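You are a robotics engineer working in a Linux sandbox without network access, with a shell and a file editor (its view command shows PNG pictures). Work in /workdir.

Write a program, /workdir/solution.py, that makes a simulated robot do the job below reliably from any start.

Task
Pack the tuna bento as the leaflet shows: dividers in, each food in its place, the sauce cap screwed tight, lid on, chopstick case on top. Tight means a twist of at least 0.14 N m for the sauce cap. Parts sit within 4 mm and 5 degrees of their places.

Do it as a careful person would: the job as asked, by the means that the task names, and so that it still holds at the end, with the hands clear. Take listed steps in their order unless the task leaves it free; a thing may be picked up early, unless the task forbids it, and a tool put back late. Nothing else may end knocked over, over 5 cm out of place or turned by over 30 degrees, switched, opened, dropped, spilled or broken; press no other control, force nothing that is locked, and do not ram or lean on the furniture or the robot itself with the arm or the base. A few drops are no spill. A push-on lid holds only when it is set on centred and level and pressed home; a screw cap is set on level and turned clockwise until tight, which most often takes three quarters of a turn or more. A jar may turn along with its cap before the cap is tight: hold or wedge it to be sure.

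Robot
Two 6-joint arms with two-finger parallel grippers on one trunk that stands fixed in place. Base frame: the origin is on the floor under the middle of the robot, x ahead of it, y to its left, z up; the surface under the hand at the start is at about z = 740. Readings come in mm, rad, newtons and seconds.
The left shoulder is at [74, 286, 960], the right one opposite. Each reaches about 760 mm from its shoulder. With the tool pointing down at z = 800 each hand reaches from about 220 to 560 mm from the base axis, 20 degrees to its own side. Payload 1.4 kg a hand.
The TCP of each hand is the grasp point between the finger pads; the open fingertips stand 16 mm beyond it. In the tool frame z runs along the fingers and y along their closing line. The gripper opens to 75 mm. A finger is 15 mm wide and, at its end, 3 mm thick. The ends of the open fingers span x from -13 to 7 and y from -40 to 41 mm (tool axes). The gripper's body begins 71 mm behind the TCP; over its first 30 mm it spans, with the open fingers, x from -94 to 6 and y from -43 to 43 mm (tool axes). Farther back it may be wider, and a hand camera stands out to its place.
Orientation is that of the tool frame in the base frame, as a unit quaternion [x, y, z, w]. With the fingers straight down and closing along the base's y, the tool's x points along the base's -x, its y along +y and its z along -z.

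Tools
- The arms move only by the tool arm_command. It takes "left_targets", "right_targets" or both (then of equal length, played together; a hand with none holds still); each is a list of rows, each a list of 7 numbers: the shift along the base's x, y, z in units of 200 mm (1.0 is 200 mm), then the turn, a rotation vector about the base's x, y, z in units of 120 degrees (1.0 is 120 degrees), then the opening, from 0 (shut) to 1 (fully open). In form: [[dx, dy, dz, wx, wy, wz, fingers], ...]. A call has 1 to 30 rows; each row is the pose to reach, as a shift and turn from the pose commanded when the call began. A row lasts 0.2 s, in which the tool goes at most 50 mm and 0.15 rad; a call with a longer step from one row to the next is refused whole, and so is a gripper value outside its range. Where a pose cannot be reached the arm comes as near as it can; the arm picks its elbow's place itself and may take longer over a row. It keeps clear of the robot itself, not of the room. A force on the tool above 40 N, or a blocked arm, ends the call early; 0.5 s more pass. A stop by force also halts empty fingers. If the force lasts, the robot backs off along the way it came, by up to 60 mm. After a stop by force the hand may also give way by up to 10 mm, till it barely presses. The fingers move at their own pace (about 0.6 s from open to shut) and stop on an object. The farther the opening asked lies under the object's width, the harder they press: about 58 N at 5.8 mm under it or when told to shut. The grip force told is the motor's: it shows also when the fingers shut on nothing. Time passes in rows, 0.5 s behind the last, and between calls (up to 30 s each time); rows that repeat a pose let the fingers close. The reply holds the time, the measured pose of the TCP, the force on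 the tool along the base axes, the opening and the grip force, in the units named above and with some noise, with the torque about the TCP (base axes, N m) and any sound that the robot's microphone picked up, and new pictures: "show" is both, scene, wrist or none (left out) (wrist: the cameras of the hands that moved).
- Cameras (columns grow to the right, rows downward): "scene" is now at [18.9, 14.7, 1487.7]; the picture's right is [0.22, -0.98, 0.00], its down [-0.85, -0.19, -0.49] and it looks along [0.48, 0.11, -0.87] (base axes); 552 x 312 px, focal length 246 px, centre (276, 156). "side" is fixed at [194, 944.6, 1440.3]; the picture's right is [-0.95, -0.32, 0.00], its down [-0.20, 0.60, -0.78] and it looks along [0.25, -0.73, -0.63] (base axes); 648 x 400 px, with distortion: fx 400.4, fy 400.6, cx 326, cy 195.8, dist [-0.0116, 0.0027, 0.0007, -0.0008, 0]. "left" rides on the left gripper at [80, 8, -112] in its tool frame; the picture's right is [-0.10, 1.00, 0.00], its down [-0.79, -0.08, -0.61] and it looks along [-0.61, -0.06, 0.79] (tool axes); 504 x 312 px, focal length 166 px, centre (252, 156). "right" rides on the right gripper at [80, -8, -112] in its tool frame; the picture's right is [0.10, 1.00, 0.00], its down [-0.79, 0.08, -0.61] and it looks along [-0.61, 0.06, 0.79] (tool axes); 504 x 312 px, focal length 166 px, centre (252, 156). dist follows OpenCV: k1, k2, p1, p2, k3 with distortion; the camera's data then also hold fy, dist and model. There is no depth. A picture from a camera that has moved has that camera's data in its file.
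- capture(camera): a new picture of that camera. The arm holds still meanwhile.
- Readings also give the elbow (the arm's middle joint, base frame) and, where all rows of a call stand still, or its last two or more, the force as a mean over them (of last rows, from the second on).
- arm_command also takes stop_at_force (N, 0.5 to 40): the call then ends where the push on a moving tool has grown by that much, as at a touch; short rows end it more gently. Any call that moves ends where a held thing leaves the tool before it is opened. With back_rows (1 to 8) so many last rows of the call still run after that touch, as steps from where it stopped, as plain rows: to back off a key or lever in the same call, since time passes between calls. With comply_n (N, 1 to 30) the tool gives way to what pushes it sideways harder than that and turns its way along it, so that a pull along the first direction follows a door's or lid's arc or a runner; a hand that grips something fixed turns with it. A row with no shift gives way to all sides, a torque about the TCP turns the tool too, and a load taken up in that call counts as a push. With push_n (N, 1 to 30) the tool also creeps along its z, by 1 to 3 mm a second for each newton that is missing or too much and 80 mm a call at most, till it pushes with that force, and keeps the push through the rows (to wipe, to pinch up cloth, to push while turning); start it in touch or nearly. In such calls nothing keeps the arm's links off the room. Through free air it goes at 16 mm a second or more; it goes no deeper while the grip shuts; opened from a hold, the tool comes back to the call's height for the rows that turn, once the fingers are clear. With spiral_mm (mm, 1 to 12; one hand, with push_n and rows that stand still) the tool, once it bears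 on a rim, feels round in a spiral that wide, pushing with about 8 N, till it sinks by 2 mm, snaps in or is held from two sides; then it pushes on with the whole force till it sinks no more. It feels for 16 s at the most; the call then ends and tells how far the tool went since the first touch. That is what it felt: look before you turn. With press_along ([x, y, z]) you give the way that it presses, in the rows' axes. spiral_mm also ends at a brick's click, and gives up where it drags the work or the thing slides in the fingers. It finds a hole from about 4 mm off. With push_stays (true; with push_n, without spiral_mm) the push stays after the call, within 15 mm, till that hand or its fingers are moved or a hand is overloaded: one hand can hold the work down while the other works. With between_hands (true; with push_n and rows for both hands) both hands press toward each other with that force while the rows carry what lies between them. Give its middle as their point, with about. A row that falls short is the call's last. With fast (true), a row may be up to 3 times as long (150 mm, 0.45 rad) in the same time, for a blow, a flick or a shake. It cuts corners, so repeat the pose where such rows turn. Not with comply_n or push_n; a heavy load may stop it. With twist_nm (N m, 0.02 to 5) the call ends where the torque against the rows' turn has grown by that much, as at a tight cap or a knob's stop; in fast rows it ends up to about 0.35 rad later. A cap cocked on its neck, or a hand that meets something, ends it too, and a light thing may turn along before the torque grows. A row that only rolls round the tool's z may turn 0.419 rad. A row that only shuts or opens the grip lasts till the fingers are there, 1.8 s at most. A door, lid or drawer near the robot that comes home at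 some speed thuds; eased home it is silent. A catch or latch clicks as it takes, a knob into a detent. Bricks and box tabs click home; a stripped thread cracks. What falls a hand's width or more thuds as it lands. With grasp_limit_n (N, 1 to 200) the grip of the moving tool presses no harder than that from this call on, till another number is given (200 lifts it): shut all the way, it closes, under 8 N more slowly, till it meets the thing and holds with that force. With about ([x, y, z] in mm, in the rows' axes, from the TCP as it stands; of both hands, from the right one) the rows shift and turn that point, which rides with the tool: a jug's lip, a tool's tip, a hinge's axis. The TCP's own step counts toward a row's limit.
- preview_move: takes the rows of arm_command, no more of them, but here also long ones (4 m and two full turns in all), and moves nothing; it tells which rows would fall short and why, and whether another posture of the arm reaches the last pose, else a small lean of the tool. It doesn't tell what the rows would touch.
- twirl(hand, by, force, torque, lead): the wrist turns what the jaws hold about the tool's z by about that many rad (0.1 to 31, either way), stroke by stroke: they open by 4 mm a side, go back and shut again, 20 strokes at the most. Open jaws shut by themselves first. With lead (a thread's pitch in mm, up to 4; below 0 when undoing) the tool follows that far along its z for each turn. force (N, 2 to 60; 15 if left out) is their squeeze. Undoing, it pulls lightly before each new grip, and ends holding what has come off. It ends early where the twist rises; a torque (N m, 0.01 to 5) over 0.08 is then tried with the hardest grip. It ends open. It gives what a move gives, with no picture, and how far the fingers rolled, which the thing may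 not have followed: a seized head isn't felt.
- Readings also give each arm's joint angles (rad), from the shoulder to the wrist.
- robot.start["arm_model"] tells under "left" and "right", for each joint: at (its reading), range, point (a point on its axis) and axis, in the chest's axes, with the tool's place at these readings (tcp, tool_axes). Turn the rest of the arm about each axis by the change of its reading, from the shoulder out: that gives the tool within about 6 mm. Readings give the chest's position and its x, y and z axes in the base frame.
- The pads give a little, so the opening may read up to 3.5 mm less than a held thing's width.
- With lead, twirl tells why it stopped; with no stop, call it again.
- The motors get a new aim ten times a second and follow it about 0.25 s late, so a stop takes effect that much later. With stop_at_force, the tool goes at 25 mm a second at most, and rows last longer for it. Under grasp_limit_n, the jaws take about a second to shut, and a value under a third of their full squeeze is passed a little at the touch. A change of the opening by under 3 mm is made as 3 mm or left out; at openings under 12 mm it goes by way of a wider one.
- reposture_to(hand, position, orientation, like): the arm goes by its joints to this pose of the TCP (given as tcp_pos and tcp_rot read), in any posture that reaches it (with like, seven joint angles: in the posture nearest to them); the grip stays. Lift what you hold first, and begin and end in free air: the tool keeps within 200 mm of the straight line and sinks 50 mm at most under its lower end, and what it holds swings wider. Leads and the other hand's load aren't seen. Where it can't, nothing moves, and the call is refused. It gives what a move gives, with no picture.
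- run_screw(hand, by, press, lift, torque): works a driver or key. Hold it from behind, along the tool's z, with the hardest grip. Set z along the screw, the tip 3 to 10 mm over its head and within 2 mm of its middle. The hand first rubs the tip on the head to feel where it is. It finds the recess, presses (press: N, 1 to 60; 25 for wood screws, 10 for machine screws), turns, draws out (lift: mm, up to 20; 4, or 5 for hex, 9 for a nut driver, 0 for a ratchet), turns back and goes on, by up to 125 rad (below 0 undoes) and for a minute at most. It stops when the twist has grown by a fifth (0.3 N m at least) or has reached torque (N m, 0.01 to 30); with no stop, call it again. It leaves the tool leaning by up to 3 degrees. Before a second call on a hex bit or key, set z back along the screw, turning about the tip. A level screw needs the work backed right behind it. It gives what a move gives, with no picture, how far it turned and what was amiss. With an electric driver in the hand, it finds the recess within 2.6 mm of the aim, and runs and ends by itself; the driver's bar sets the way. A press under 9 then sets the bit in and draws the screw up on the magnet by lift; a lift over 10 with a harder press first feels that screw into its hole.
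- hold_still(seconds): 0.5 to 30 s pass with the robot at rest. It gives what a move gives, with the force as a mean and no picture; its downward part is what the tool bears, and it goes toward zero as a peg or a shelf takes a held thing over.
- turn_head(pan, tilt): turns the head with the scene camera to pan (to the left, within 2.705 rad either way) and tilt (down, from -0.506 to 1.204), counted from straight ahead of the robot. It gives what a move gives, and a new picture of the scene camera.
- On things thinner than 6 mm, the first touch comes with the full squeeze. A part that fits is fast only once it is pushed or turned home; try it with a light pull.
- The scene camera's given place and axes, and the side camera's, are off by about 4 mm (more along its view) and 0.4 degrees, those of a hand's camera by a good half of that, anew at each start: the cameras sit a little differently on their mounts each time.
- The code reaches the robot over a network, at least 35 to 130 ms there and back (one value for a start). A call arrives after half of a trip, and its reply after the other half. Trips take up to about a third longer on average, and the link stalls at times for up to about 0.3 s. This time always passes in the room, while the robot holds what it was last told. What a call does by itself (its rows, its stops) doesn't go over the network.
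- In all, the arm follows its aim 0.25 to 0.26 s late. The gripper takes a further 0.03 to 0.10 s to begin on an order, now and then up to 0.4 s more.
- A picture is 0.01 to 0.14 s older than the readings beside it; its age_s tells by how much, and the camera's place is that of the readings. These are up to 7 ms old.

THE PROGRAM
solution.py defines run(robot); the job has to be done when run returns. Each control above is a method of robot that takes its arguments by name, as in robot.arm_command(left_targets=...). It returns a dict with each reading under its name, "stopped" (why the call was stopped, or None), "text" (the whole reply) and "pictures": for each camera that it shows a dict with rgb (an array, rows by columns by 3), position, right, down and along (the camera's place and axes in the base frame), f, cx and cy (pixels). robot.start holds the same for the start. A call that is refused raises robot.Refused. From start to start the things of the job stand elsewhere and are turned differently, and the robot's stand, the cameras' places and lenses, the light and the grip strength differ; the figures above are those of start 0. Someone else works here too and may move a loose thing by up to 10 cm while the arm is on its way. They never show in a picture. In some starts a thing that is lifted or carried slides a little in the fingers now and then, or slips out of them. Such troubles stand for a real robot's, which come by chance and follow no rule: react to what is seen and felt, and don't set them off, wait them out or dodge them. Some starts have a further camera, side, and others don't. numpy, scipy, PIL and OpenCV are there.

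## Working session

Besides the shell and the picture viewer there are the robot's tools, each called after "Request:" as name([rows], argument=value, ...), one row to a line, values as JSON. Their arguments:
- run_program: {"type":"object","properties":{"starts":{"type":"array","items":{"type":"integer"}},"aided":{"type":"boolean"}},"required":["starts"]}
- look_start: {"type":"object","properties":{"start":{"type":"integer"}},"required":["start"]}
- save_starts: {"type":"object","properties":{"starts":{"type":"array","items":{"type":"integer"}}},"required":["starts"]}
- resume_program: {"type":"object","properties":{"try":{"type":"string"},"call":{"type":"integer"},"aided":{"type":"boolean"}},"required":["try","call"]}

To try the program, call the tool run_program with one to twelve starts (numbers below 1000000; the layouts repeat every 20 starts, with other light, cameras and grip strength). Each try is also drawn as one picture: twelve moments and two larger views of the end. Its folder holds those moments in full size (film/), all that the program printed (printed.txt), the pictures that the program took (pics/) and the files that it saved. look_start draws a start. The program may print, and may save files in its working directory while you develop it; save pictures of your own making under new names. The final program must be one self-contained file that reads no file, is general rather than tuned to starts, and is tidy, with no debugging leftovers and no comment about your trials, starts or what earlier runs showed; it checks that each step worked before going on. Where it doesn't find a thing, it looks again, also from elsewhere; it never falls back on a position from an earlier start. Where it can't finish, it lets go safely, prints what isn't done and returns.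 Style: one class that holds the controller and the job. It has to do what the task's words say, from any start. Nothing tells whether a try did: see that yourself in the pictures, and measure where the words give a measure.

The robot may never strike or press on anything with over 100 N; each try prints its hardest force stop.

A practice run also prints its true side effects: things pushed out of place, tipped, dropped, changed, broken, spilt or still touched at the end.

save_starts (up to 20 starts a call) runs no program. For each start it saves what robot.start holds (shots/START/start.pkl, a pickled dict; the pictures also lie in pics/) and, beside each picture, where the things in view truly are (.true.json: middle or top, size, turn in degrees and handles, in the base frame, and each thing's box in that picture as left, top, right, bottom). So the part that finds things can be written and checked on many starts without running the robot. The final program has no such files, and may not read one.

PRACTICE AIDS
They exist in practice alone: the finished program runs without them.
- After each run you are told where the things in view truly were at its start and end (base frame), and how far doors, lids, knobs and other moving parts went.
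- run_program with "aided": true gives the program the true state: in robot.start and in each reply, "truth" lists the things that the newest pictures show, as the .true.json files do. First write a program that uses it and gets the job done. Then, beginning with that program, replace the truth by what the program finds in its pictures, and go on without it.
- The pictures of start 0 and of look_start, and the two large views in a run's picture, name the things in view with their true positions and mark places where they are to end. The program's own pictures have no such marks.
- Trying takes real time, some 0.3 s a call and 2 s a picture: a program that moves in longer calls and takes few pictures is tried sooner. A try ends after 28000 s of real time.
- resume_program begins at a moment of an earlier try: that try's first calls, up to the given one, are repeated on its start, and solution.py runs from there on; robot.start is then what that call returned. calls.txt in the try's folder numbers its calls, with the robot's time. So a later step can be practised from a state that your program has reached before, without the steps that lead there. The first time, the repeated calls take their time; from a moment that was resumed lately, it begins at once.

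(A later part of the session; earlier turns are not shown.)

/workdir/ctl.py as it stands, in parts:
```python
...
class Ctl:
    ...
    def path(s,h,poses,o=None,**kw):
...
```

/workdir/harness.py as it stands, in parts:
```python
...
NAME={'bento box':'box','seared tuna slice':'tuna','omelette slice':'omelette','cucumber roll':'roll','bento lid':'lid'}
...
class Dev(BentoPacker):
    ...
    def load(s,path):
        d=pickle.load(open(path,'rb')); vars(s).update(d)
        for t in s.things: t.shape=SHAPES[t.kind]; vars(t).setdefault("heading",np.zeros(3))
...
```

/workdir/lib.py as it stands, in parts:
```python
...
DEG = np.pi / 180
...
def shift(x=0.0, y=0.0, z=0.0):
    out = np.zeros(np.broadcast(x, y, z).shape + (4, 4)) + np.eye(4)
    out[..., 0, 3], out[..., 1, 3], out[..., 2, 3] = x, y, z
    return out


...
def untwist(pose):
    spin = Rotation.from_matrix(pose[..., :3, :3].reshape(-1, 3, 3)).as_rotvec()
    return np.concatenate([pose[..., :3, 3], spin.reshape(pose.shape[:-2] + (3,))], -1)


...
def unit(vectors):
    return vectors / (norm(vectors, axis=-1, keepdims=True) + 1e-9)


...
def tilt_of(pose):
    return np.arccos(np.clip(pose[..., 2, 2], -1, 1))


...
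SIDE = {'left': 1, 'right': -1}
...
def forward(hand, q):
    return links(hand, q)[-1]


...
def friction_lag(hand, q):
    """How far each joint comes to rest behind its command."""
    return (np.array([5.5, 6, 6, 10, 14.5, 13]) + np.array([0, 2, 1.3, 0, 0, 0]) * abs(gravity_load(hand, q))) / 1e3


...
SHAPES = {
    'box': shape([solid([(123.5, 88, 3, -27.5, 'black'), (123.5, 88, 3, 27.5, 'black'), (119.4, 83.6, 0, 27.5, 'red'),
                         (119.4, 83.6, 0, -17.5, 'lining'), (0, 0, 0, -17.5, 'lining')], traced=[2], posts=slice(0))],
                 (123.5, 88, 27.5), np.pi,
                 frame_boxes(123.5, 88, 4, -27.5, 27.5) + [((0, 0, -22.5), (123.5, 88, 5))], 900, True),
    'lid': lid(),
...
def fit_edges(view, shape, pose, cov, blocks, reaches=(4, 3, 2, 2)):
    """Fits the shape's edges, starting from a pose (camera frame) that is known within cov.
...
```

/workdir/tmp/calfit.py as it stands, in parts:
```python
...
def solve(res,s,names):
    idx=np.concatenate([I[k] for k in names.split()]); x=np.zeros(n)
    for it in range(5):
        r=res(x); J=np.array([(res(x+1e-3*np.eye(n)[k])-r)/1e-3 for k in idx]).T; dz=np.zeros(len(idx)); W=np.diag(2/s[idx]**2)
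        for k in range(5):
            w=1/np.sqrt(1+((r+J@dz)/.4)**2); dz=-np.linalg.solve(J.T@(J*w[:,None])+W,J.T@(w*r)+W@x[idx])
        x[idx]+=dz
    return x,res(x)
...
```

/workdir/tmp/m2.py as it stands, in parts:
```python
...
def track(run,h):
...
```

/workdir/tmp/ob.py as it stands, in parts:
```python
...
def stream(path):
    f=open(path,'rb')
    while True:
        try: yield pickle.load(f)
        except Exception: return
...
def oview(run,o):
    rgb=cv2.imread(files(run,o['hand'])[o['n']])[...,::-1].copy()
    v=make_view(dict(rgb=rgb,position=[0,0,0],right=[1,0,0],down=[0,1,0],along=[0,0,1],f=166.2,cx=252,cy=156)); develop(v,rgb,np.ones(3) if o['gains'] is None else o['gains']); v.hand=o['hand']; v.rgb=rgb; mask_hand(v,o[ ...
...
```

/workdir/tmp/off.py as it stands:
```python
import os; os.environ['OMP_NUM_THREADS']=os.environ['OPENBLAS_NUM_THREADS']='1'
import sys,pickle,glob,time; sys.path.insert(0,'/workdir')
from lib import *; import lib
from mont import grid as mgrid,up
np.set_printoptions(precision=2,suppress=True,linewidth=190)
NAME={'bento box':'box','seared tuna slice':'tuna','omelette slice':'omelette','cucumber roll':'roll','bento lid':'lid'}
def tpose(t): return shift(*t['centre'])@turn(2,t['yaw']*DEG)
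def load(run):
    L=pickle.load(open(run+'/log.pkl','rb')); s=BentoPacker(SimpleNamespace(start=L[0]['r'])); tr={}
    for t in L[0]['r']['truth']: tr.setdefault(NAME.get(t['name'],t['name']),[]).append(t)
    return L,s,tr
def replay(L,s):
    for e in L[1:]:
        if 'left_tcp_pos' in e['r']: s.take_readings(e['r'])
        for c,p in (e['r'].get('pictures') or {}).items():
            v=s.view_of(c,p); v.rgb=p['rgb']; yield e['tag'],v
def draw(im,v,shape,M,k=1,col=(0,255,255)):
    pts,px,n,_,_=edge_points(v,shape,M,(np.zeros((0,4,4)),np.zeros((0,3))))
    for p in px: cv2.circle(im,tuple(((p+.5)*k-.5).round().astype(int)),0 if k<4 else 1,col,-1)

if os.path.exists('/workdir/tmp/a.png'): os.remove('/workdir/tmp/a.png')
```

View /workdir/tmp/a.png

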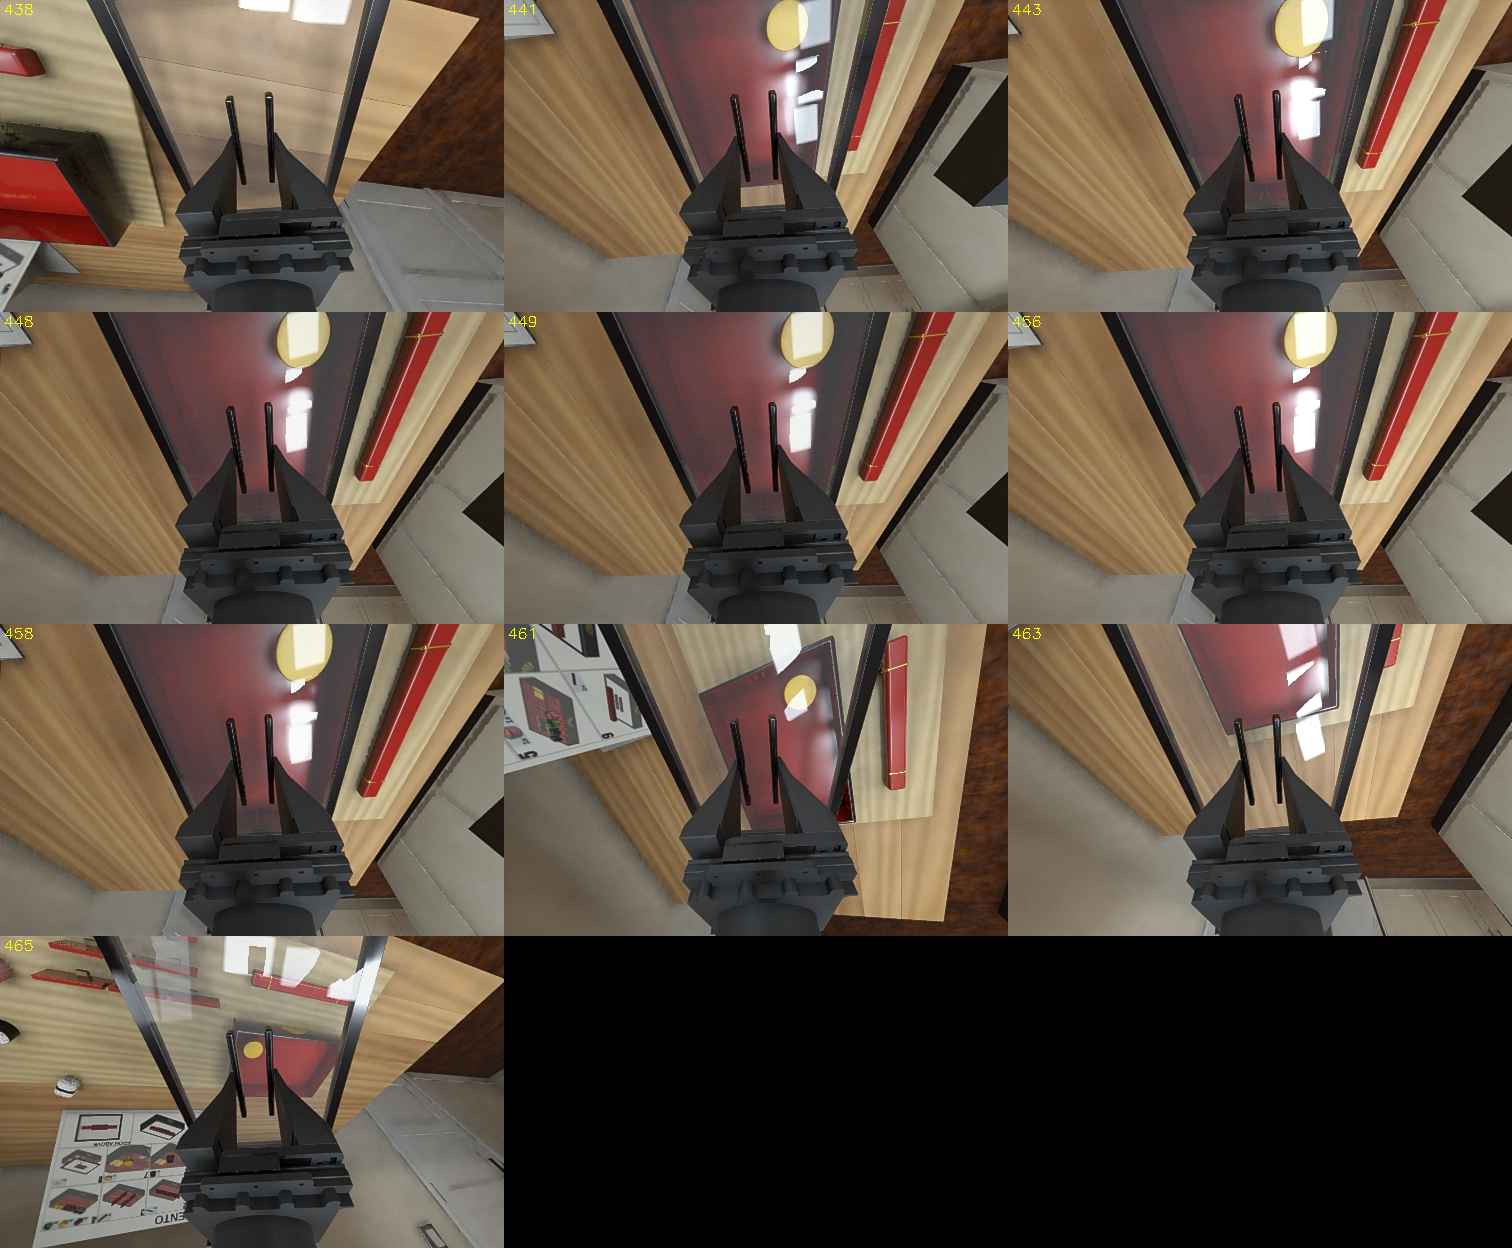

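```bash
cd /workdir; cat > tmp/d1.py <<'E'
"""collect near observations of untouched, upright small things with their truth -> tmp/near.pkl"""
import sys; sys.path.insert(0,'tmp')
from ob import *
T=pickle.load(open('tmp/truths.pkl','rb')); out=[]
for run in sorted(glob.glob('runs/02[6789]_*')):
    if not os.path.exists(run+'/obs.pkl'): continue
    L=T[int(run.split('start')[1])%20]; seen={}
    for o in stream(run+'/obs.pkl'):
        if not o['ok'] or not SHAPES[o['kind']].small or o['held'] in SIDE: continue
        P=o['cam']@o['M1']
        if tilt_of(P)>.06 or norm(o['M1'][:3,3])>260 or np.sqrt(o['cov'][0,0])>3: continue
        t=[t for t in L if NAME.get(t['name'],t['name'])==o['kind'] and t['tilt']==0 and norm(t['centre']-P[:3,3])<6]
        seen[o['n'],o['kind'],tuple((P[:2,3]/20).round())]=dict(o,run=run,true=t[0] if t else None)
    out+=seen.values()
pickle.dump(out,open('tmp/near.pkl','wb'))
import collections; print(collections.Counter((o['kind'],o['true'] is not None,o['held']) for o in out))
E
python tmp/d1.py; cat > tmp/d2.py <<'E'
"""bias of single-view fits"""
import sys; sys.path.insert(0,'tmp')
from ob import *
O=pickle.load(open('tmp/near.pkl','rb')); R={}
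for o in O:
    if sys.argv[1:] and not any(a in o['kind'] for a in sys.argv[1:]): continue
    key=(o['kind'],o['held'] or 'board')
    if len(R.get(key,[]))>=70: continue
    v=oview(o['run'],o); sh=SHAPES[o['kind']]; M=o['M1']
    S,info,f=fit_edges(v,sh,M,np.diag([16,16,16,.003,.003,.003*bool(sh.period)]),o['blocks'],(3,2,2,2))
    if f<.5: continue
    d=untwist(inv(M)@S); ray=inv(M)[:3,3]; rad=unit(ray*[1,1,0])
    # level fit, height free: depth error in % ; level fit, height fixed: radial error
    k=[0,1,2,5]; x=np.linalg.solve(info[np.ix_(k,k)]+1e-3*np.eye(4),(info@d)[k]); depth=-x[:3]@ray/(ray@ray)*100
    N=np.diag(np.square([.15]*3+[.04]*3)); N[:3,:3]+=np.outer(ray,ray)*.05**2; W=np.linalg.solve(np.eye(6)+info@N,info)
    k=[0,1,5]; y=np.linalg.solve(W[np.ix_(k,k)]+1e-4*np.eye(3),(W@d)[k]); P=o['cam']@M@shift(y[0],y[1])
    e=(P[:3,3]-o['true']['centre'])@(o['cam']@M)[:3,:3]@rad if o['true'] else np.nan
    R.setdefault(key,[]).append((depth,y[:2]@rad[:2],e,P[2,3]-o['true']['centre'][2] if o['true'] else np.nan,np.arccos(unit(ray)[2])/DEG,f))
import warnings; warnings.simplefilter('ignore')
for k,r in sorted(R.items()):
    r=np.array(r); print(k,len(r),'depth%% %.1f+-%.1f'%(np.median(r[:,0]),r[:,0].std()),'own %.1f'%np.median(r[:,1]),'toward camera vs truth %.1f+-%.1f'%(np.nanmean(r[:,2]),np.nanstd(r[:,2])),'dz %.1f'%np.nanmean(r[:,3]),'angle %.0f found %.2f'%(np.median(r[:,4]),np.median(r[:,5])))
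E
python tmp/d2.py
```

```text
Counter({('roll', False, 'box'): 59, ('rice ball', False, None): 53, ('roll', False, None): 35, ('rice ball', False, 'box'): 25, ('cap', False, None): 20, ('pot', False, None): 18, ('omelette', False, 'box'): 17, ('bean cup', False, 'box'): 17, ('tuna', False, None): 15, ('closed pot', False, 'box'): 15, ('ginger cup', False, 'box'): 13, ('pot', False, 'box'): 12, ('omelette', False, None): 12, ('bean cup', False, None): 8, ('tuna', False, 'box'): 8, ('rice ball', True, None): 7, ('ginger cup', False, None): 6, ('omelette', True, None): 5, ('tuna', True, None): 3, ('cap', False, 'box'): 3, ('roll', True, None): 2, ('bean cup', True, None): 1})
('bean cup', 'board') 9 depth% -2.7+-7.6 own -0.0 toward camera vs truth -2.7+-0.0 dz 1.4 angle 26 found 0.90
('bean cup', 'box') 17 depth% -4.5+-3.1 own -0.3 toward camera vs truth nan+-nan dz nan angle 13 found 0.95
('cap', 'board') 20 depth% -1.0+-2.0 own -0.1 toward camera vs truth nan+-nan dz nan angle 31 found 0.99
('cap', 'box') 3 depth% -3.2+-0.2 own -0.4 toward camera vs truth nan+-nan dz nan angle 29 found 0.90
('closed pot', 'box') 15 depth% -3.7+-1.3 own -0.1 toward camera vs truth nan+-nan dz nan angle 29 found 0.71
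('ginger cup', 'board') 6 depth% -1.0+-1.7 own -0.2 toward camera vs truth nan+-nan dz nan angle 30 found 0.83
('ginger cup', 'box') 13 depth% -3.3+-3.2 own 0.1 toward camera vs truth nan+-nan dz nan angle 5 found 0.89
('omelette', 'board') 17 depth% 3.3+-4.8 own 0.0 toward camera vs truth 4.2+-0.9 dz -0.1 angle 35 found 0.93
('omelette', 'box') 17 depth% 4.5+-3.2 own -0.1 toward camera vs truth nan+-nan dz nan angle 29 found 1.00
('pot', 'board') 16 depth% -3.8+-1.8 own -0.2 toward camera vs truth nan+-nan dz nan angle 39 found 0.80
('pot', 'box') 12 depth% -4.7+-2.6 own -0.5 toward camera vs truth nan+-nan dz nan angle 28 found 0.65
('rice ball', 'board') 60 depth% 1.5+-1.2 own -0.0 toward camera vs truth 2.2+-2.1 dz 0.2 angle 32 found 0.85
('rice ball', 'box') 25 depth% 0.9+-1.4 own 0.1 toward camera vs truth nan+-nan dz nan angle 28 found 0.90
('roll', 'board') 37 depth% 1.6+-5.0 own -0.0 toward camera vs truth -2.1+-0.3 dz -0.3 angle 26 found 0.82
('roll', 'box') 59 depth% -0.2+-1.1 own -0.1 toward camera vs truth nan+-nan dz nan angle 26 found 0.80
('tuna', 'board') 18 depth% -0.2+-1.7 own -0.0 toward camera vs truth -3.7+-1.9 dz -1.8 angle 29 found 0.90
('tuna', 'box') 8 depth% 0.6+-1.0 own -0.2 toward camera vs truth nan+-nan dz nan angle 28 found 1.00
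```

```bash
cd /workdir; cat > tmp/m3.py <<'E'
import sys; sys.path.insert(0,'tmp')
from m2 import *
np.set_printoptions(precision=1)
for run in ('029_start0','029_start5','029_start12','029_start16','027_start1','027_start4'):
    last=None; R=[]
    for n,k,rows,c,q,t in track('runs/'+run,'left'):
        if k=='arm':
            if last is not None and 4<=rows<=10:
                d=(forward('left',q)-forward('left',last))[:3,3]
                if d[2]<-8 and norm(d[:2])<12: R.append(np.r_[(c-q)*1e3,(q-last)*1e3,friction_lag('left',q)*1e3,(forward('left',q)-forward('left',c))[2,3]])
            last=q
    R=np.array(R); print(run,len(R),'z above cmd %.1f+-%.1f'%(R[:,18].mean(),R[:,18].std()))
    for j in (1,2,3):
        s=''
        for sg in (1,-1):
            m=R[:,6+j]*sg>8
            if m.sum()>2: s+=' | dir %+d n=%d lag %.1f+-%.1f model %.1f move %.0f'%(sg,m.sum(),(R[m,j]*sg).mean(),R[m,j].std(),R[m,12+j].mean(),abs(R[m,6+j]).mean())
        print('  j',j,s)
E
python tmp/m3.py
```

```text
029_start0 128 z above cmd 10.2+-5.9
  j 1  | dir +1 n=121 lag 21.8+-4.4 model 26.7 move 52 | dir -1 n=6 lag 30.6+-16.6 model 29.0 move 66
  j 2  | dir +1 n=119 lag 12.7+-5.0 model 11.8 move 50 | dir -1 n=3 lag 15.1+-5.9 model 11.6 move 19
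  j 3  | dir -1 n=127 lag 13.3+-7.6 model 10.0 move 92
029_start5 28 z above cmd 9.8+-6.3
  j 1  | dir +1 n=24 lag 21.4+-3.9 model 25.9 move 49
  j 2  | dir +1 n=27 lag 13.6+-10.6 model 11.8 move 60
  j 3  | dir -1 n=27 lag 12.7+-7.9 model 10.0 move 98
029_start12 25 z above cmd 11.8+-6.8
  j 1  | dir +1 n=23 lag 22.9+-6.8 model 27.7 move 53
  j 2  | dir +1 n=23 lag 11.8+-6.8 model 12.1 move 55
  j 3  | dir -1 n=25 lag 16.3+-11.9 model 10.0 move 95
029_start16 31 z above cmd 10.9+-4.0
  j 1  | dir +1 n=31 lag 23.8+-7.2 model 25.1 move 55
  j 2  | dir +1 n=31 lag 10.0+-7.3 model 11.5 move 42
  j 3  | dir -1 n=31 lag 18.1+-11.1 model 10.0 move 94
027_start1 23 z above cmd 11.5+-5.4
  j 1  | dir +1 n=22 lag 25.0+-8.4 model 26.4 move 64
  j 2  | dir +1 n=18 lag 14.2+-6.7 model 11.9 move 40 | dir -1 n=3 lag 20.2+-9.7 model 12.6 move 83
  j 3  | dir +1 n=3 lag 15.0+-6.8 model 10.0 move 57 | dir -1 n=20 lag 20.8+-13.0 model 10.0 move 74
027_start4 32 z above cmd 9.9+-1.4
  j 1  | dir +1 n=31 lag 20.8+-3.0 model 26.1 move 47
  j 2  | dir +1 n=29 lag 12.0+-3.7 model 11.7 move 34
  j 3  | dir -1 n=32 lag 13.4+-10.8 model 10.0 move 72
```

```bash
cd /workdir && ls && cp -r src src_ctx8 && wc src/* && cat src/00_head.py src/05_arm.py src/10_shapes.py
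```

```text
__pycache__
build.sh
ctl.py
dev.py
exp
geo.py
harness.py
kin.py
lg.sh
lib.py
mock.py
mont.py
pics
runs
shots
solution.py
src
src_ctx4
src_ctx5
src_ctx6
src_ctx7
start0
summ.py
tmp
up.py
    75    334   2357 src/00_head.py
   100    749   4925 src/05_arm.py
   148   1271   8933 src/10_shapes.py
   217   1557  11722 src/15_vision.py
    48    317   2499 src/16_room.py
    67    450   3507 src/17_match.py
    81    818   4936 src/18_grips.py
   160    969   8718 src/20_class.py
   150    936   8197 src/25_track.py
   223   1543  13589 src/27_find.py
   131    785   7004 src/30_plan.py
   311   2093  18200 src/35_hands.py
   300   1677  16092 src/40_job.py
  2011  13499 110679 total
"""Packs the tuna bento as its leaflet shows.

The left arm assembles; the right arm hands it the things that lie beyond its reach.  The arms' readings
are a few degrees off, so one Kalman filter estimates their errors together with the places of all things,
from the edges of known shapes in the hand cameras' pictures.  Lengths are in mm, angles in rad.
"""
from contextlib import suppress
from itertools import islice
from types import SimpleNamespace

import cv2
import numpy as np
from numpy.linalg import inv, norm
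from scipy.spatial.transform import Rotation

DEG = np.pi / 180
TABLE_Z, BOARD_Z = 740.0, 750.0
BOARD_HALF = np.array([161.4, 441, 5])


# ---------------------------------------------------------------- rigid poses (4 x 4, any leading axes)

def shift(x=0.0, y=0.0, z=0.0):
    out = np.zeros(np.broadcast(x, y, z).shape + (4, 4)) + np.eye(4)
    out[..., 0, 3], out[..., 1, 3], out[..., 2, 3] = x, y, z
    return out


def turn(axis, angle):
    a, b = (axis + 1) % 3, (axis + 2) % 3
    out = np.zeros(np.shape(angle) + (4, 4)) + np.eye(4)
    out[..., a, a] = out[..., b, b] = np.cos(angle)
    out[..., b, a], out[..., a, b] = np.sin(angle), -np.sin(angle)
    return out


def twist(step):
    """The pose for a shift and a rotation vector."""
    step = np.array(step, float)
    out = shift(step[..., 0], step[..., 1], step[..., 2])
    spin = Rotation.from_rotvec(step[..., 3:].reshape(-1, 3))
    out[..., :3, :3] = spin.as_matrix().reshape(step.shape[:-1] + (3, 3))
    return out


def untwist(pose):
    spin = Rotation.from_matrix(pose[..., :3, :3].reshape(-1, 3, 3)).as_rotvec()
    return np.concatenate([pose[..., :3, 3], spin.reshape(pose.shape[:-2] + (3,))], -1)


def carry(pose, points):
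    return points @ np.swapaxes(pose[..., :3, :3], -1, -2) + pose[..., None, :3, 3]


def unit(vectors):
    return vectors / (norm(vectors, axis=-1, keepdims=True) + 1e-9)


def yaw_of(pose):
    return np.arctan2(pose[..., 1, 0] - pose[..., 0, 1], pose[..., 0, 0] + pose[..., 1, 1])


def tilt_of(pose):
    return np.arccos(np.clip(pose[..., 2, 2], -1, 1))


def wrap(angle, period=2 * np.pi):
    return (angle + period / 2) % period - period / 2


def grid(*axes):
    """All combinations of the axes' values, one flat array for each axis."""
    return [values.ravel() for values in np.meshgrid(*axes, indexing='ij')]


# ---------------------------------------------------------------- the arm

SIDE = {'left': 1, 'right': -1}
JOINT_LOW = np.array([-2.0, -1.3, 0.45, -1.47, -1.4, -1.99])
JOINT_HIGH = np.array([2.0, 1.9, 2.9, 1.49, 1.4, 1.99])
FLIP = np.diag([-1.0, 1, -1, 1])
CAMERA_MOUNT = {'left': twist([79.5, 8.0, -111.5, -0.4964, -0.5476, 1.6019]),
                'right': twist([79.5, -7.7, -112.0, -0.5334, -0.4840, 1.4158])}


def links(hand, q):
    """Poses of shoulder, elbow, pitch joint, wrist and tool."""
    q = np.moveaxis(np.asarray(q), -1, 0)
    shoulder = shift(60, 300 * SIDE[hand], 960) @ turn(2, q[0]) @ shift(20)
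    elbow = shoulder @ turn(1, q[1]) @ shift(z=264)
    pitch = elbow @ turn(1, q[2] - np.pi / 2) @ shift(245, 0, 60)
    wrist = pitch @ turn(1, q[3] - np.pi / 2) @ shift(z=-74)
    tool = wrist @ turn(0, q[4]) @ turn(2, q[5]) @ FLIP @ shift(44, 0, 166.3)
    return shoulder, elbow, pitch, wrist, tool


def forward(hand, q):
    return links(hand, q)[-1]


def inverse(hand, tool):
    """Joint angles for a tool pose; one that is too far gives an elbow angle below its range."""
    wrist = shift(-60, -300 * SIDE[hand], -960) @ tool @ shift(-44, 0, -166.3) @ FLIP
    pan = np.arctan2(wrist[..., 1, 3], wrist[..., 0, 3])
    m = turn(2, -pan) @ wrist
    pitch = np.arctan2(m[..., 0, 2], m[..., 2, 2])
    out, up = m[..., 0, 3] - 20 + 74 * np.sin(pitch), m[..., 2, 3] + 74 * np.cos(pitch)
    span, upper, fore = np.hypot(out, up), 264.0, np.hypot(245, 60)
    lift = np.arctan2(out, up) - np.arccos(np.clip((upper**2 + span**2 - fore**2) / (2 * upper * span), -1, 1))
    bend = np.arccos(np.clip((span**2 - upper**2 - fore**2) / (2 * upper * fore), -1, 1)) + np.arctan2(60, 245)
    return np.stack([pan, lift, bend, pitch + np.pi - lift - bend, -np.arcsin(np.clip(m[..., 1, 2], -1, 1)),
                     np.arctan2(m[..., 1, 0], m[..., 1, 1])], -1)


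def joint_margin(q):
    return np.minimum(q - JOINT_LOW, JOINT_HIGH - q).min(-1)


def gravity_load(hand, q):
    """Torque of the arm's own weight on each joint, N m."""
    shoulder, elbow, pitch, _, tool = links(hand, q)
    base = inv(shoulder)
    elbow, pitch, gripper = base @ elbow, base @ pitch, base @ tool @ shift(-34, 0, -116)
    at_pitch = 0.0108 * (gripper - pitch)[..., 0, 3]
    at_elbow = at_pitch + 0.02 * (pitch - elbow)[..., 0, 3]
    none = 0 * at_pitch
    return np.stack([none, at_elbow + 0.032 * elbow[..., 0, 3], at_elbow, at_pitch,
                     -0.0108 * gripper[..., 1, 3], none], -1)


def friction_lag(hand, q):
    """How far each joint comes to rest behind its command."""
    return (np.array([5.5, 6, 6, 10, 14.5, 13]) + np.array([0, 2, 1.3, 0, 0, 0]) * abs(gravity_load(hand, q))) / 1e3


# An arm's errors, six numbers each: joint offset, sag per N m, play, wander, camera mount, arm base.
ERROR_MEAN = DEG * np.array([[0] * 6, [0, 0.03, 0, 0.4, 0.05, 0], [0.16, 0.07, 0.04, 0.04, 0.09, 0.08],
                             [0] * 6, [0] * 6, [0] * 6]).ravel()
ERROR_SPREAD = np.r_[DEG * np.array([1.2, 1.8, 1.8, 2.8, 2.2, 2.5, 0, 0.08, 0.15, 0.3, 0.4, 0]),
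                     DEG * np.array([0.05] * 6 + [0.1, 0.12, 0.14, 0.2, 0.2, 0.2]),
                     [1.6, 1.3, 2.0], [0.25 * DEG] * 3, [2.5, 2.5, 2.0], [0.35 * DEG] * 3]
WANDER = slice(18, 24)


def true_tool(hand, q, slack, errors):
    """The tool's pose at these readings; slack tells at which end of its play each joint stands."""
    offset, sag, play, wander, _, base = np.moveaxis(errors.reshape(errors.shape[:-1] + (6, 6)), -2, 0)
    load = gravity_load(hand, q)
    droop = sag * load + np.array([0, 0, 0, 0.08, 0.08, 0]) * DEG * np.tanh(load / 0.08)
    foot = shift(60, 300 * SIDE[hand], 900)
    return foot @ twist(base) @ inv(foot) @ forward(hand, q + offset + droop - play * slack + wander)


def true_mount(hand, errors):
    return CAMERA_MOUNT[hand] @ twist(errors[..., 24:30])


def finger_points(opening, step):
    """Points on the edges of both fingers, in the tool's frame."""
    height = np.r_[np.arange(0, 48, step), 48, 60, 73, 87]
    front = np.interp(height, [0, 8, 16, 29, 43, 87], [-8, -11, -14, -22, -35, -78])
    rear = np.interp(height, [0, 8, 16], [4, 6, 7])
    thick = np.interp(height, [0, 12, 43, 87], [3, 3.7, 10, 21])
    half = opening / 2 + 0 * height
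    lines = [(front, half), (front, half + 3), ((front + rear) / 2, half + thick), (rear, half + thick), (rear, half)]
    one = np.vstack([np.c_[x, y, 16 - height] for x, y in lines])
    return np.stack([one, one * [1, -1, 1]])


BODY_POINTS = np.vstack([np.c_[tuple(grid(np.linspace(-94, 6, 6), np.linspace(-46, 46, 5), [-71, -101]))],
                         np.c_[tuple(grid([-84, -44, -4], [-40, 0, 40], [-140, -180, -220]))],
                         np.c_[tuple(grid([30, 55, 75], [-22, 0, 22], [-104, -150]))],
                         [(x, y, z) for x, z in ((92, -105), (104, -120), (104, -150)) for y in (-22, 0, 22)]])


# ---------------------------------------------------------------- shapes

# Colour of each material as brightness, red over green and green over blue (see colour_features, times 100):
# means, spreads and the three correlations.
COLOURS = {
    'board': (0, 3.4, 7.6, 16, 0.7, 0.9, -0.4, -0.3, 0.6),
    'table': (-24, 8.3, 10.1, 18, 1.3, 1.2, -0.6, -0.35, 0.7),
    'floor': (-115, 17, 9, 25, 4, 2, -0.3, -0.2, 0.8),
    'grey': (-45, 0, 0.5, 35, 1.3, 2, -0.2, -0.2, 0.6),
    'red': (-77, 52, 4, 28, 7, 1.2, -0.65, 0, 0.26),
    'black': (-130, 1.5, 6, 40, 2, 4, 0, -0.5, 0.4),
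    'brown': (-115, 10, 6, 30, 4.5, 3, -0.7, -0.4, 0.3),
    'flesh': (-45, 28, -0.7, 22, 7, 1.3, -0.85, 0.4, -0.5),
    'fat': (15, 6, 3.3, 20, 1.8, 1.3, -0.5, -0.3, 0),
    'crust': (-75, 10, 11, 30, 2.8, 2.8, -0.7, -0.8, 0.7),
    'yellow': (-3, 5.5, 21, 26, 2.4, 3.5, -0.78, -0.2, 0.5),
    'white': (15, 0, 2, 22, 0.9, 1.5, -0.37, -0.59, -0.1),
    'green': (-41, -9.7, 19, 30, 4.6, 7, 0.3, -0.41, -0.9),
    'pink': (-10, 11, 0.7, 28, 2.1, 1.5, -0.57, -0.31, -0.16),
}
# Glossy materials mirror what is around them, and so may look like any of several others.
GLOSSY = {'lacquer': ('red', 'flesh', 'pink'), 'lacquer side': ('red', 'flesh', 'brown', 'floor', 'crust'),
          'black lacquer': ('black', 'grey'), 'rice': ('white', 'grey'),
          'glazed flesh': ('flesh', 'pink'), 'glazed fat': ('fat', 'white'),
          'seared': ('crust', 'brown', 'floor'), 'dark gloss': ('brown', 'floor'), 'glare': ('black', 'grey', 'white')}
MATERIALS = list(COLOURS) + list(GLOSSY) + ['sauce', 'mirror', 'lining']


def solid(rings, place=np.eye(4), traced=None, posts=slice(None)):
    """Faces and edges of a stack of rounded rectangles.

    A ring is (half x, half y, corner radius, z, material up to the next ring).  traced names the rings
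    whose edges are to be looked for, and posts the bands between them whose upright edges are; all, if left out.
    """
    angle = (np.arange(4)[:, None] + np.linspace(0, 1, 7)).ravel() * np.pi / 2
    corner = np.repeat([[1, 1], [-1, 1], [-1, -1], [1, -1]], 7, 0)
    rim = np.c_[np.cos(angle), np.sin(angle)]
    nodes = np.array([carry(place, np.c_[corner * [x - r, y - r] + r * rim, np.full(28, z)])
                      for x, y, r, z, _ in rings])
    after = np.roll(nodes, -1, 1)
    faces = np.stack([nodes[:-1], after[:-1], after[1:], nodes[1:]], 2).reshape(-1, 4, 3)
    index = np.arange(len(faces)).reshape(-1, 28)
    area = norm(np.cross(faces[:, 2] - faces[:, 0], faces[:, 3] - faces[:, 1]), axis=1) / 2
    pairs = [(nodes[k, j], after[k, j], index[k - 1, j], index[k, j])
             for k in traced or range(1, len(rings) - 1) for j in range(28)]
    for k, band in list(enumerate(index))[posts]:
        wide = [j for j in range(28) if area[band[j]] > 1e-6]
        pairs += [(nodes[k, j], nodes[k + 1, j], band[before], band[j]) for before, j in zip(np.roll(wide, 1), wide)]
    pairs = [pair for pair in pairs if area[list(pair[2:])].min() > 1e-6]
    return SimpleNamespace(faces=faces, area=area, ends=np.array([pair[:2] for pair in pairs]).reshape(-1, 2, 3),
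                           sides=np.array([pair[2:] for pair in pairs], int).reshape(-1, 2),
                           material=np.repeat([MATERIALS.index(ring[4]) for ring in rings[:-1]], 28))


def block(x, y, r, z, material, place=np.eye(4), bevel=0.0):
    """A block of one material about its middle, by its half sizes."""
    wall = [(x, y, r, -z, material), (x, y, r, z - bevel, material)]
    top = [(x - bevel, y - bevel, max(r - bevel, 0), z, material)] if bevel else []
    return solid([(0, 0, 0, -z, material)] + wall + top + [(0, 0, 0, z, material)], place)


def disc(*profile, **edges):
    return solid([(r, r, r, z, material) for r, z, material in profile], **edges)


def shape(solids, half, period, boxes=None, count=360, lined=False, panes=()):
    """A thing's looks and bulk.  period is the turn about z after which it looks the same (0: any turn);
    boxes, as (middle, half sizes), stand for it where it hides or blocks something; panes block but don't hide.
    Behind the edges of a lined shape lies its own lining."""
    start = np.cumsum([0] + [len(part.faces) for part in solids])
    faces, area, material = (np.concatenate([getattr(part, key) for part in solids])
                             for key in ('faces', 'area', 'material'))
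    normal = unit(np.cross(faces[:, 2] - faces[:, 0], faces[:, 3] - faces[:, 1]))
    pick = np.searchsorted(np.cumsum(area), (np.arange(count) + 0.5) / count * area.sum())
    u, v = (np.arange(count) * np.array([[0.7549], [0.5698]]) % 1)[..., None]
    a, b, c, d = np.moveaxis(faces[pick], 1, 0)
    near, far = norm(b - a, axis=1, keepdims=True), norm(c - d, axis=1, keepdims=True)
    v = v * (near + far) / (near + np.sqrt(near**2 + v * (far**2 - near**2)) + 1e-9)
    return SimpleNamespace(
        half=np.array(half, float), period=period, lined=lined, small=max(half) < 50,
        boxes=np.array(boxes or [((0, 0, 0), half)], float), panes=np.array(panes, float),
        normal=normal, middle=faces.mean(1), material=material, ends=np.concatenate([part.ends for part in solids]),
        sides=np.concatenate([part.sides + first for part, first in zip(solids, start)]),
        points=(1 - v) * (a + u * (b - a)) + v * (d + u * (c - d)), face=pick, patch=area.sum() / count)


def frame_boxes(x, y, wall, low, high):
    z, half = (low + high) / 2, (high - low) / 2
    return ([((0, side * (y - wall / 2), z), (x, wall / 2, half)) for side in (-1, 1)]
            + [((side * (x - wall / 2), 0, z), (wall / 2, y, half)) for side in (-1, 1)])


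def cup(material):
    return shape([disc((0, -13, material), (16.3, -13, material), (17.5, 13, material), (0, 13, material))],
                 (17.5, 17.5, 13), 0)


def divider(x, y=0, top='lacquer'):
    return solid([(0, 0, 0, -17, top), (x, 2.5, 0, -17, 'lacquer side'), (x, 2.5, 0, 17, top), (0, 0, 0, 17, top)],
                 shift(y=y), traced=[2])


def lid():
    rings = [(118.6, 83.1, 0, -11), (118.6, 83.1, 0, -5), (123.5, 88, 0, -5), (123.5, 88, 0, -1), (113.7, 78.2, 0, -1)]
    frame = solid([ring + ('black lacquer',) for ring in rings], traced=[2, 3], posts=slice(0))
    rails = [((0, y, 5), (44.5, 1.8, 6)) for y in (-14.7, 14.7)]
    return shape([frame] + [block(x, y, 0, z, 'black lacquer', shift(*middle)) for middle, (x, y, z) in rails],
                 (123.5, 88, 11), np.pi, frame_boxes(123.5, 88, 10, -8, -1) + rails, 900,
                 panes=[((0, 0, -6), (118, 83, 5))])


def rice_ball():
    end = [(0, 0, 0, 24), (7, 6, 5, 24), (12, 11, 8, 22), (14.7, 13.7, 9.5, 18), (15.5, 14.5, 10, 12),
           (14.8, 13.8, 10, 5)]
    rings = [(x, y, r, -z) for x, y, r, z in end] + end[::-1]
    return shape([solid([ring + ('black' if k == 5 else 'rice',) for k, ring in enumerate(rings)],
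                        turn(0, np.pi / 2))], (15.5, 24, 14.5), np.pi)


FLOOR_Z = -17.5
SHAPES = {
    'box': shape([solid([(123.5, 88, 3, -27.5, 'black'), (123.5, 88, 3, 27.5, 'black'), (119.4, 83.6, 0, 27.5, 'red'),
                         (119.4, 83.6, 0, -17.5, 'lining'), (0, 0, 0, -17.5, 'lining')], traced=[2], posts=slice(0))],
                 (123.5, 88, 27.5), np.pi,
                 frame_boxes(123.5, 88, 4, -27.5, 27.5) + [((0, 0, -22.5), (123.5, 88, 5))], 900, True),
    'lid': lid(),
    'long divider': shape([divider(117.5)], (117.5, 2.5, 17), np.pi),
    'short divider': shape([divider(82)], (82, 2.5, 17), np.pi),
    'rack': shape([divider(x, y, 'lacquer side') for x, y in ((117.5, 38), (82, 0), (82, -38))], (117.5, 40, 17),
                  2 * np.pi, count=900),
    'tuna': shape([solid([(0, 0, 0, -8, 'seared'), (11, 22, 2, -8, 'seared'), (11, 22, 2, 8, 'glazed fat'),
                          (7.5, 18.5, 0.5, 8, 'glazed flesh'), (0, 0, 0, 8, 'glazed flesh')])], (11, 22, 8), np.pi),
    'omelette': shape([block(13, 21, 5, 11, 'yellow', bevel=1.5)], (13, 21, 11), np.pi),
    'rice ball': rice_ball(),
    'roll': shape([disc((0, -12, 'green'), (5.5, -12, 'white'), (16, -12, 'black'), (16, 12, 'white'),
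                        (5.5, 12, 'green'), (0, 12, 'green'))], (16, 16, 12), 0),
    'bean cup': cup('green'),
    'ginger cup': cup('pink'),
    'pot': shape([disc((0, -14.5, 'mirror'), (17.8, -14.5, 'mirror'), (17.8, 5, 'mirror'), (15.8, 14.5, 'mirror'),
                       posts=slice(2)),
                  disc((15.8, 8, 'mirror'), (15.8, 14.5, 'sauce'), (0, 14.5, 'sauce'))], (18, 18, 14.5), 0),
    'closed pot': shape([disc((0, -16.8, 'mirror'), (17.8, -16.8, 'mirror'), (17.8, 7.2, 'yellow'), (19.4, 7.2, 'yellow'),
                              (19.4, 16.8, 'yellow'), (0, 16.8, 'yellow'), traced=[1, 3, 4])], (19.4, 19.4, 16.8), 0),
    'cap': shape([block(19.4, 19.4, 19.4, 4.8, 'yellow')], (19.4, 19.4, 4.8), 0),
    'case': shape([block(100, 11, 2, 9, 'lacquer', bevel=1.5)], (100, 11, 9), np.pi),
}
```

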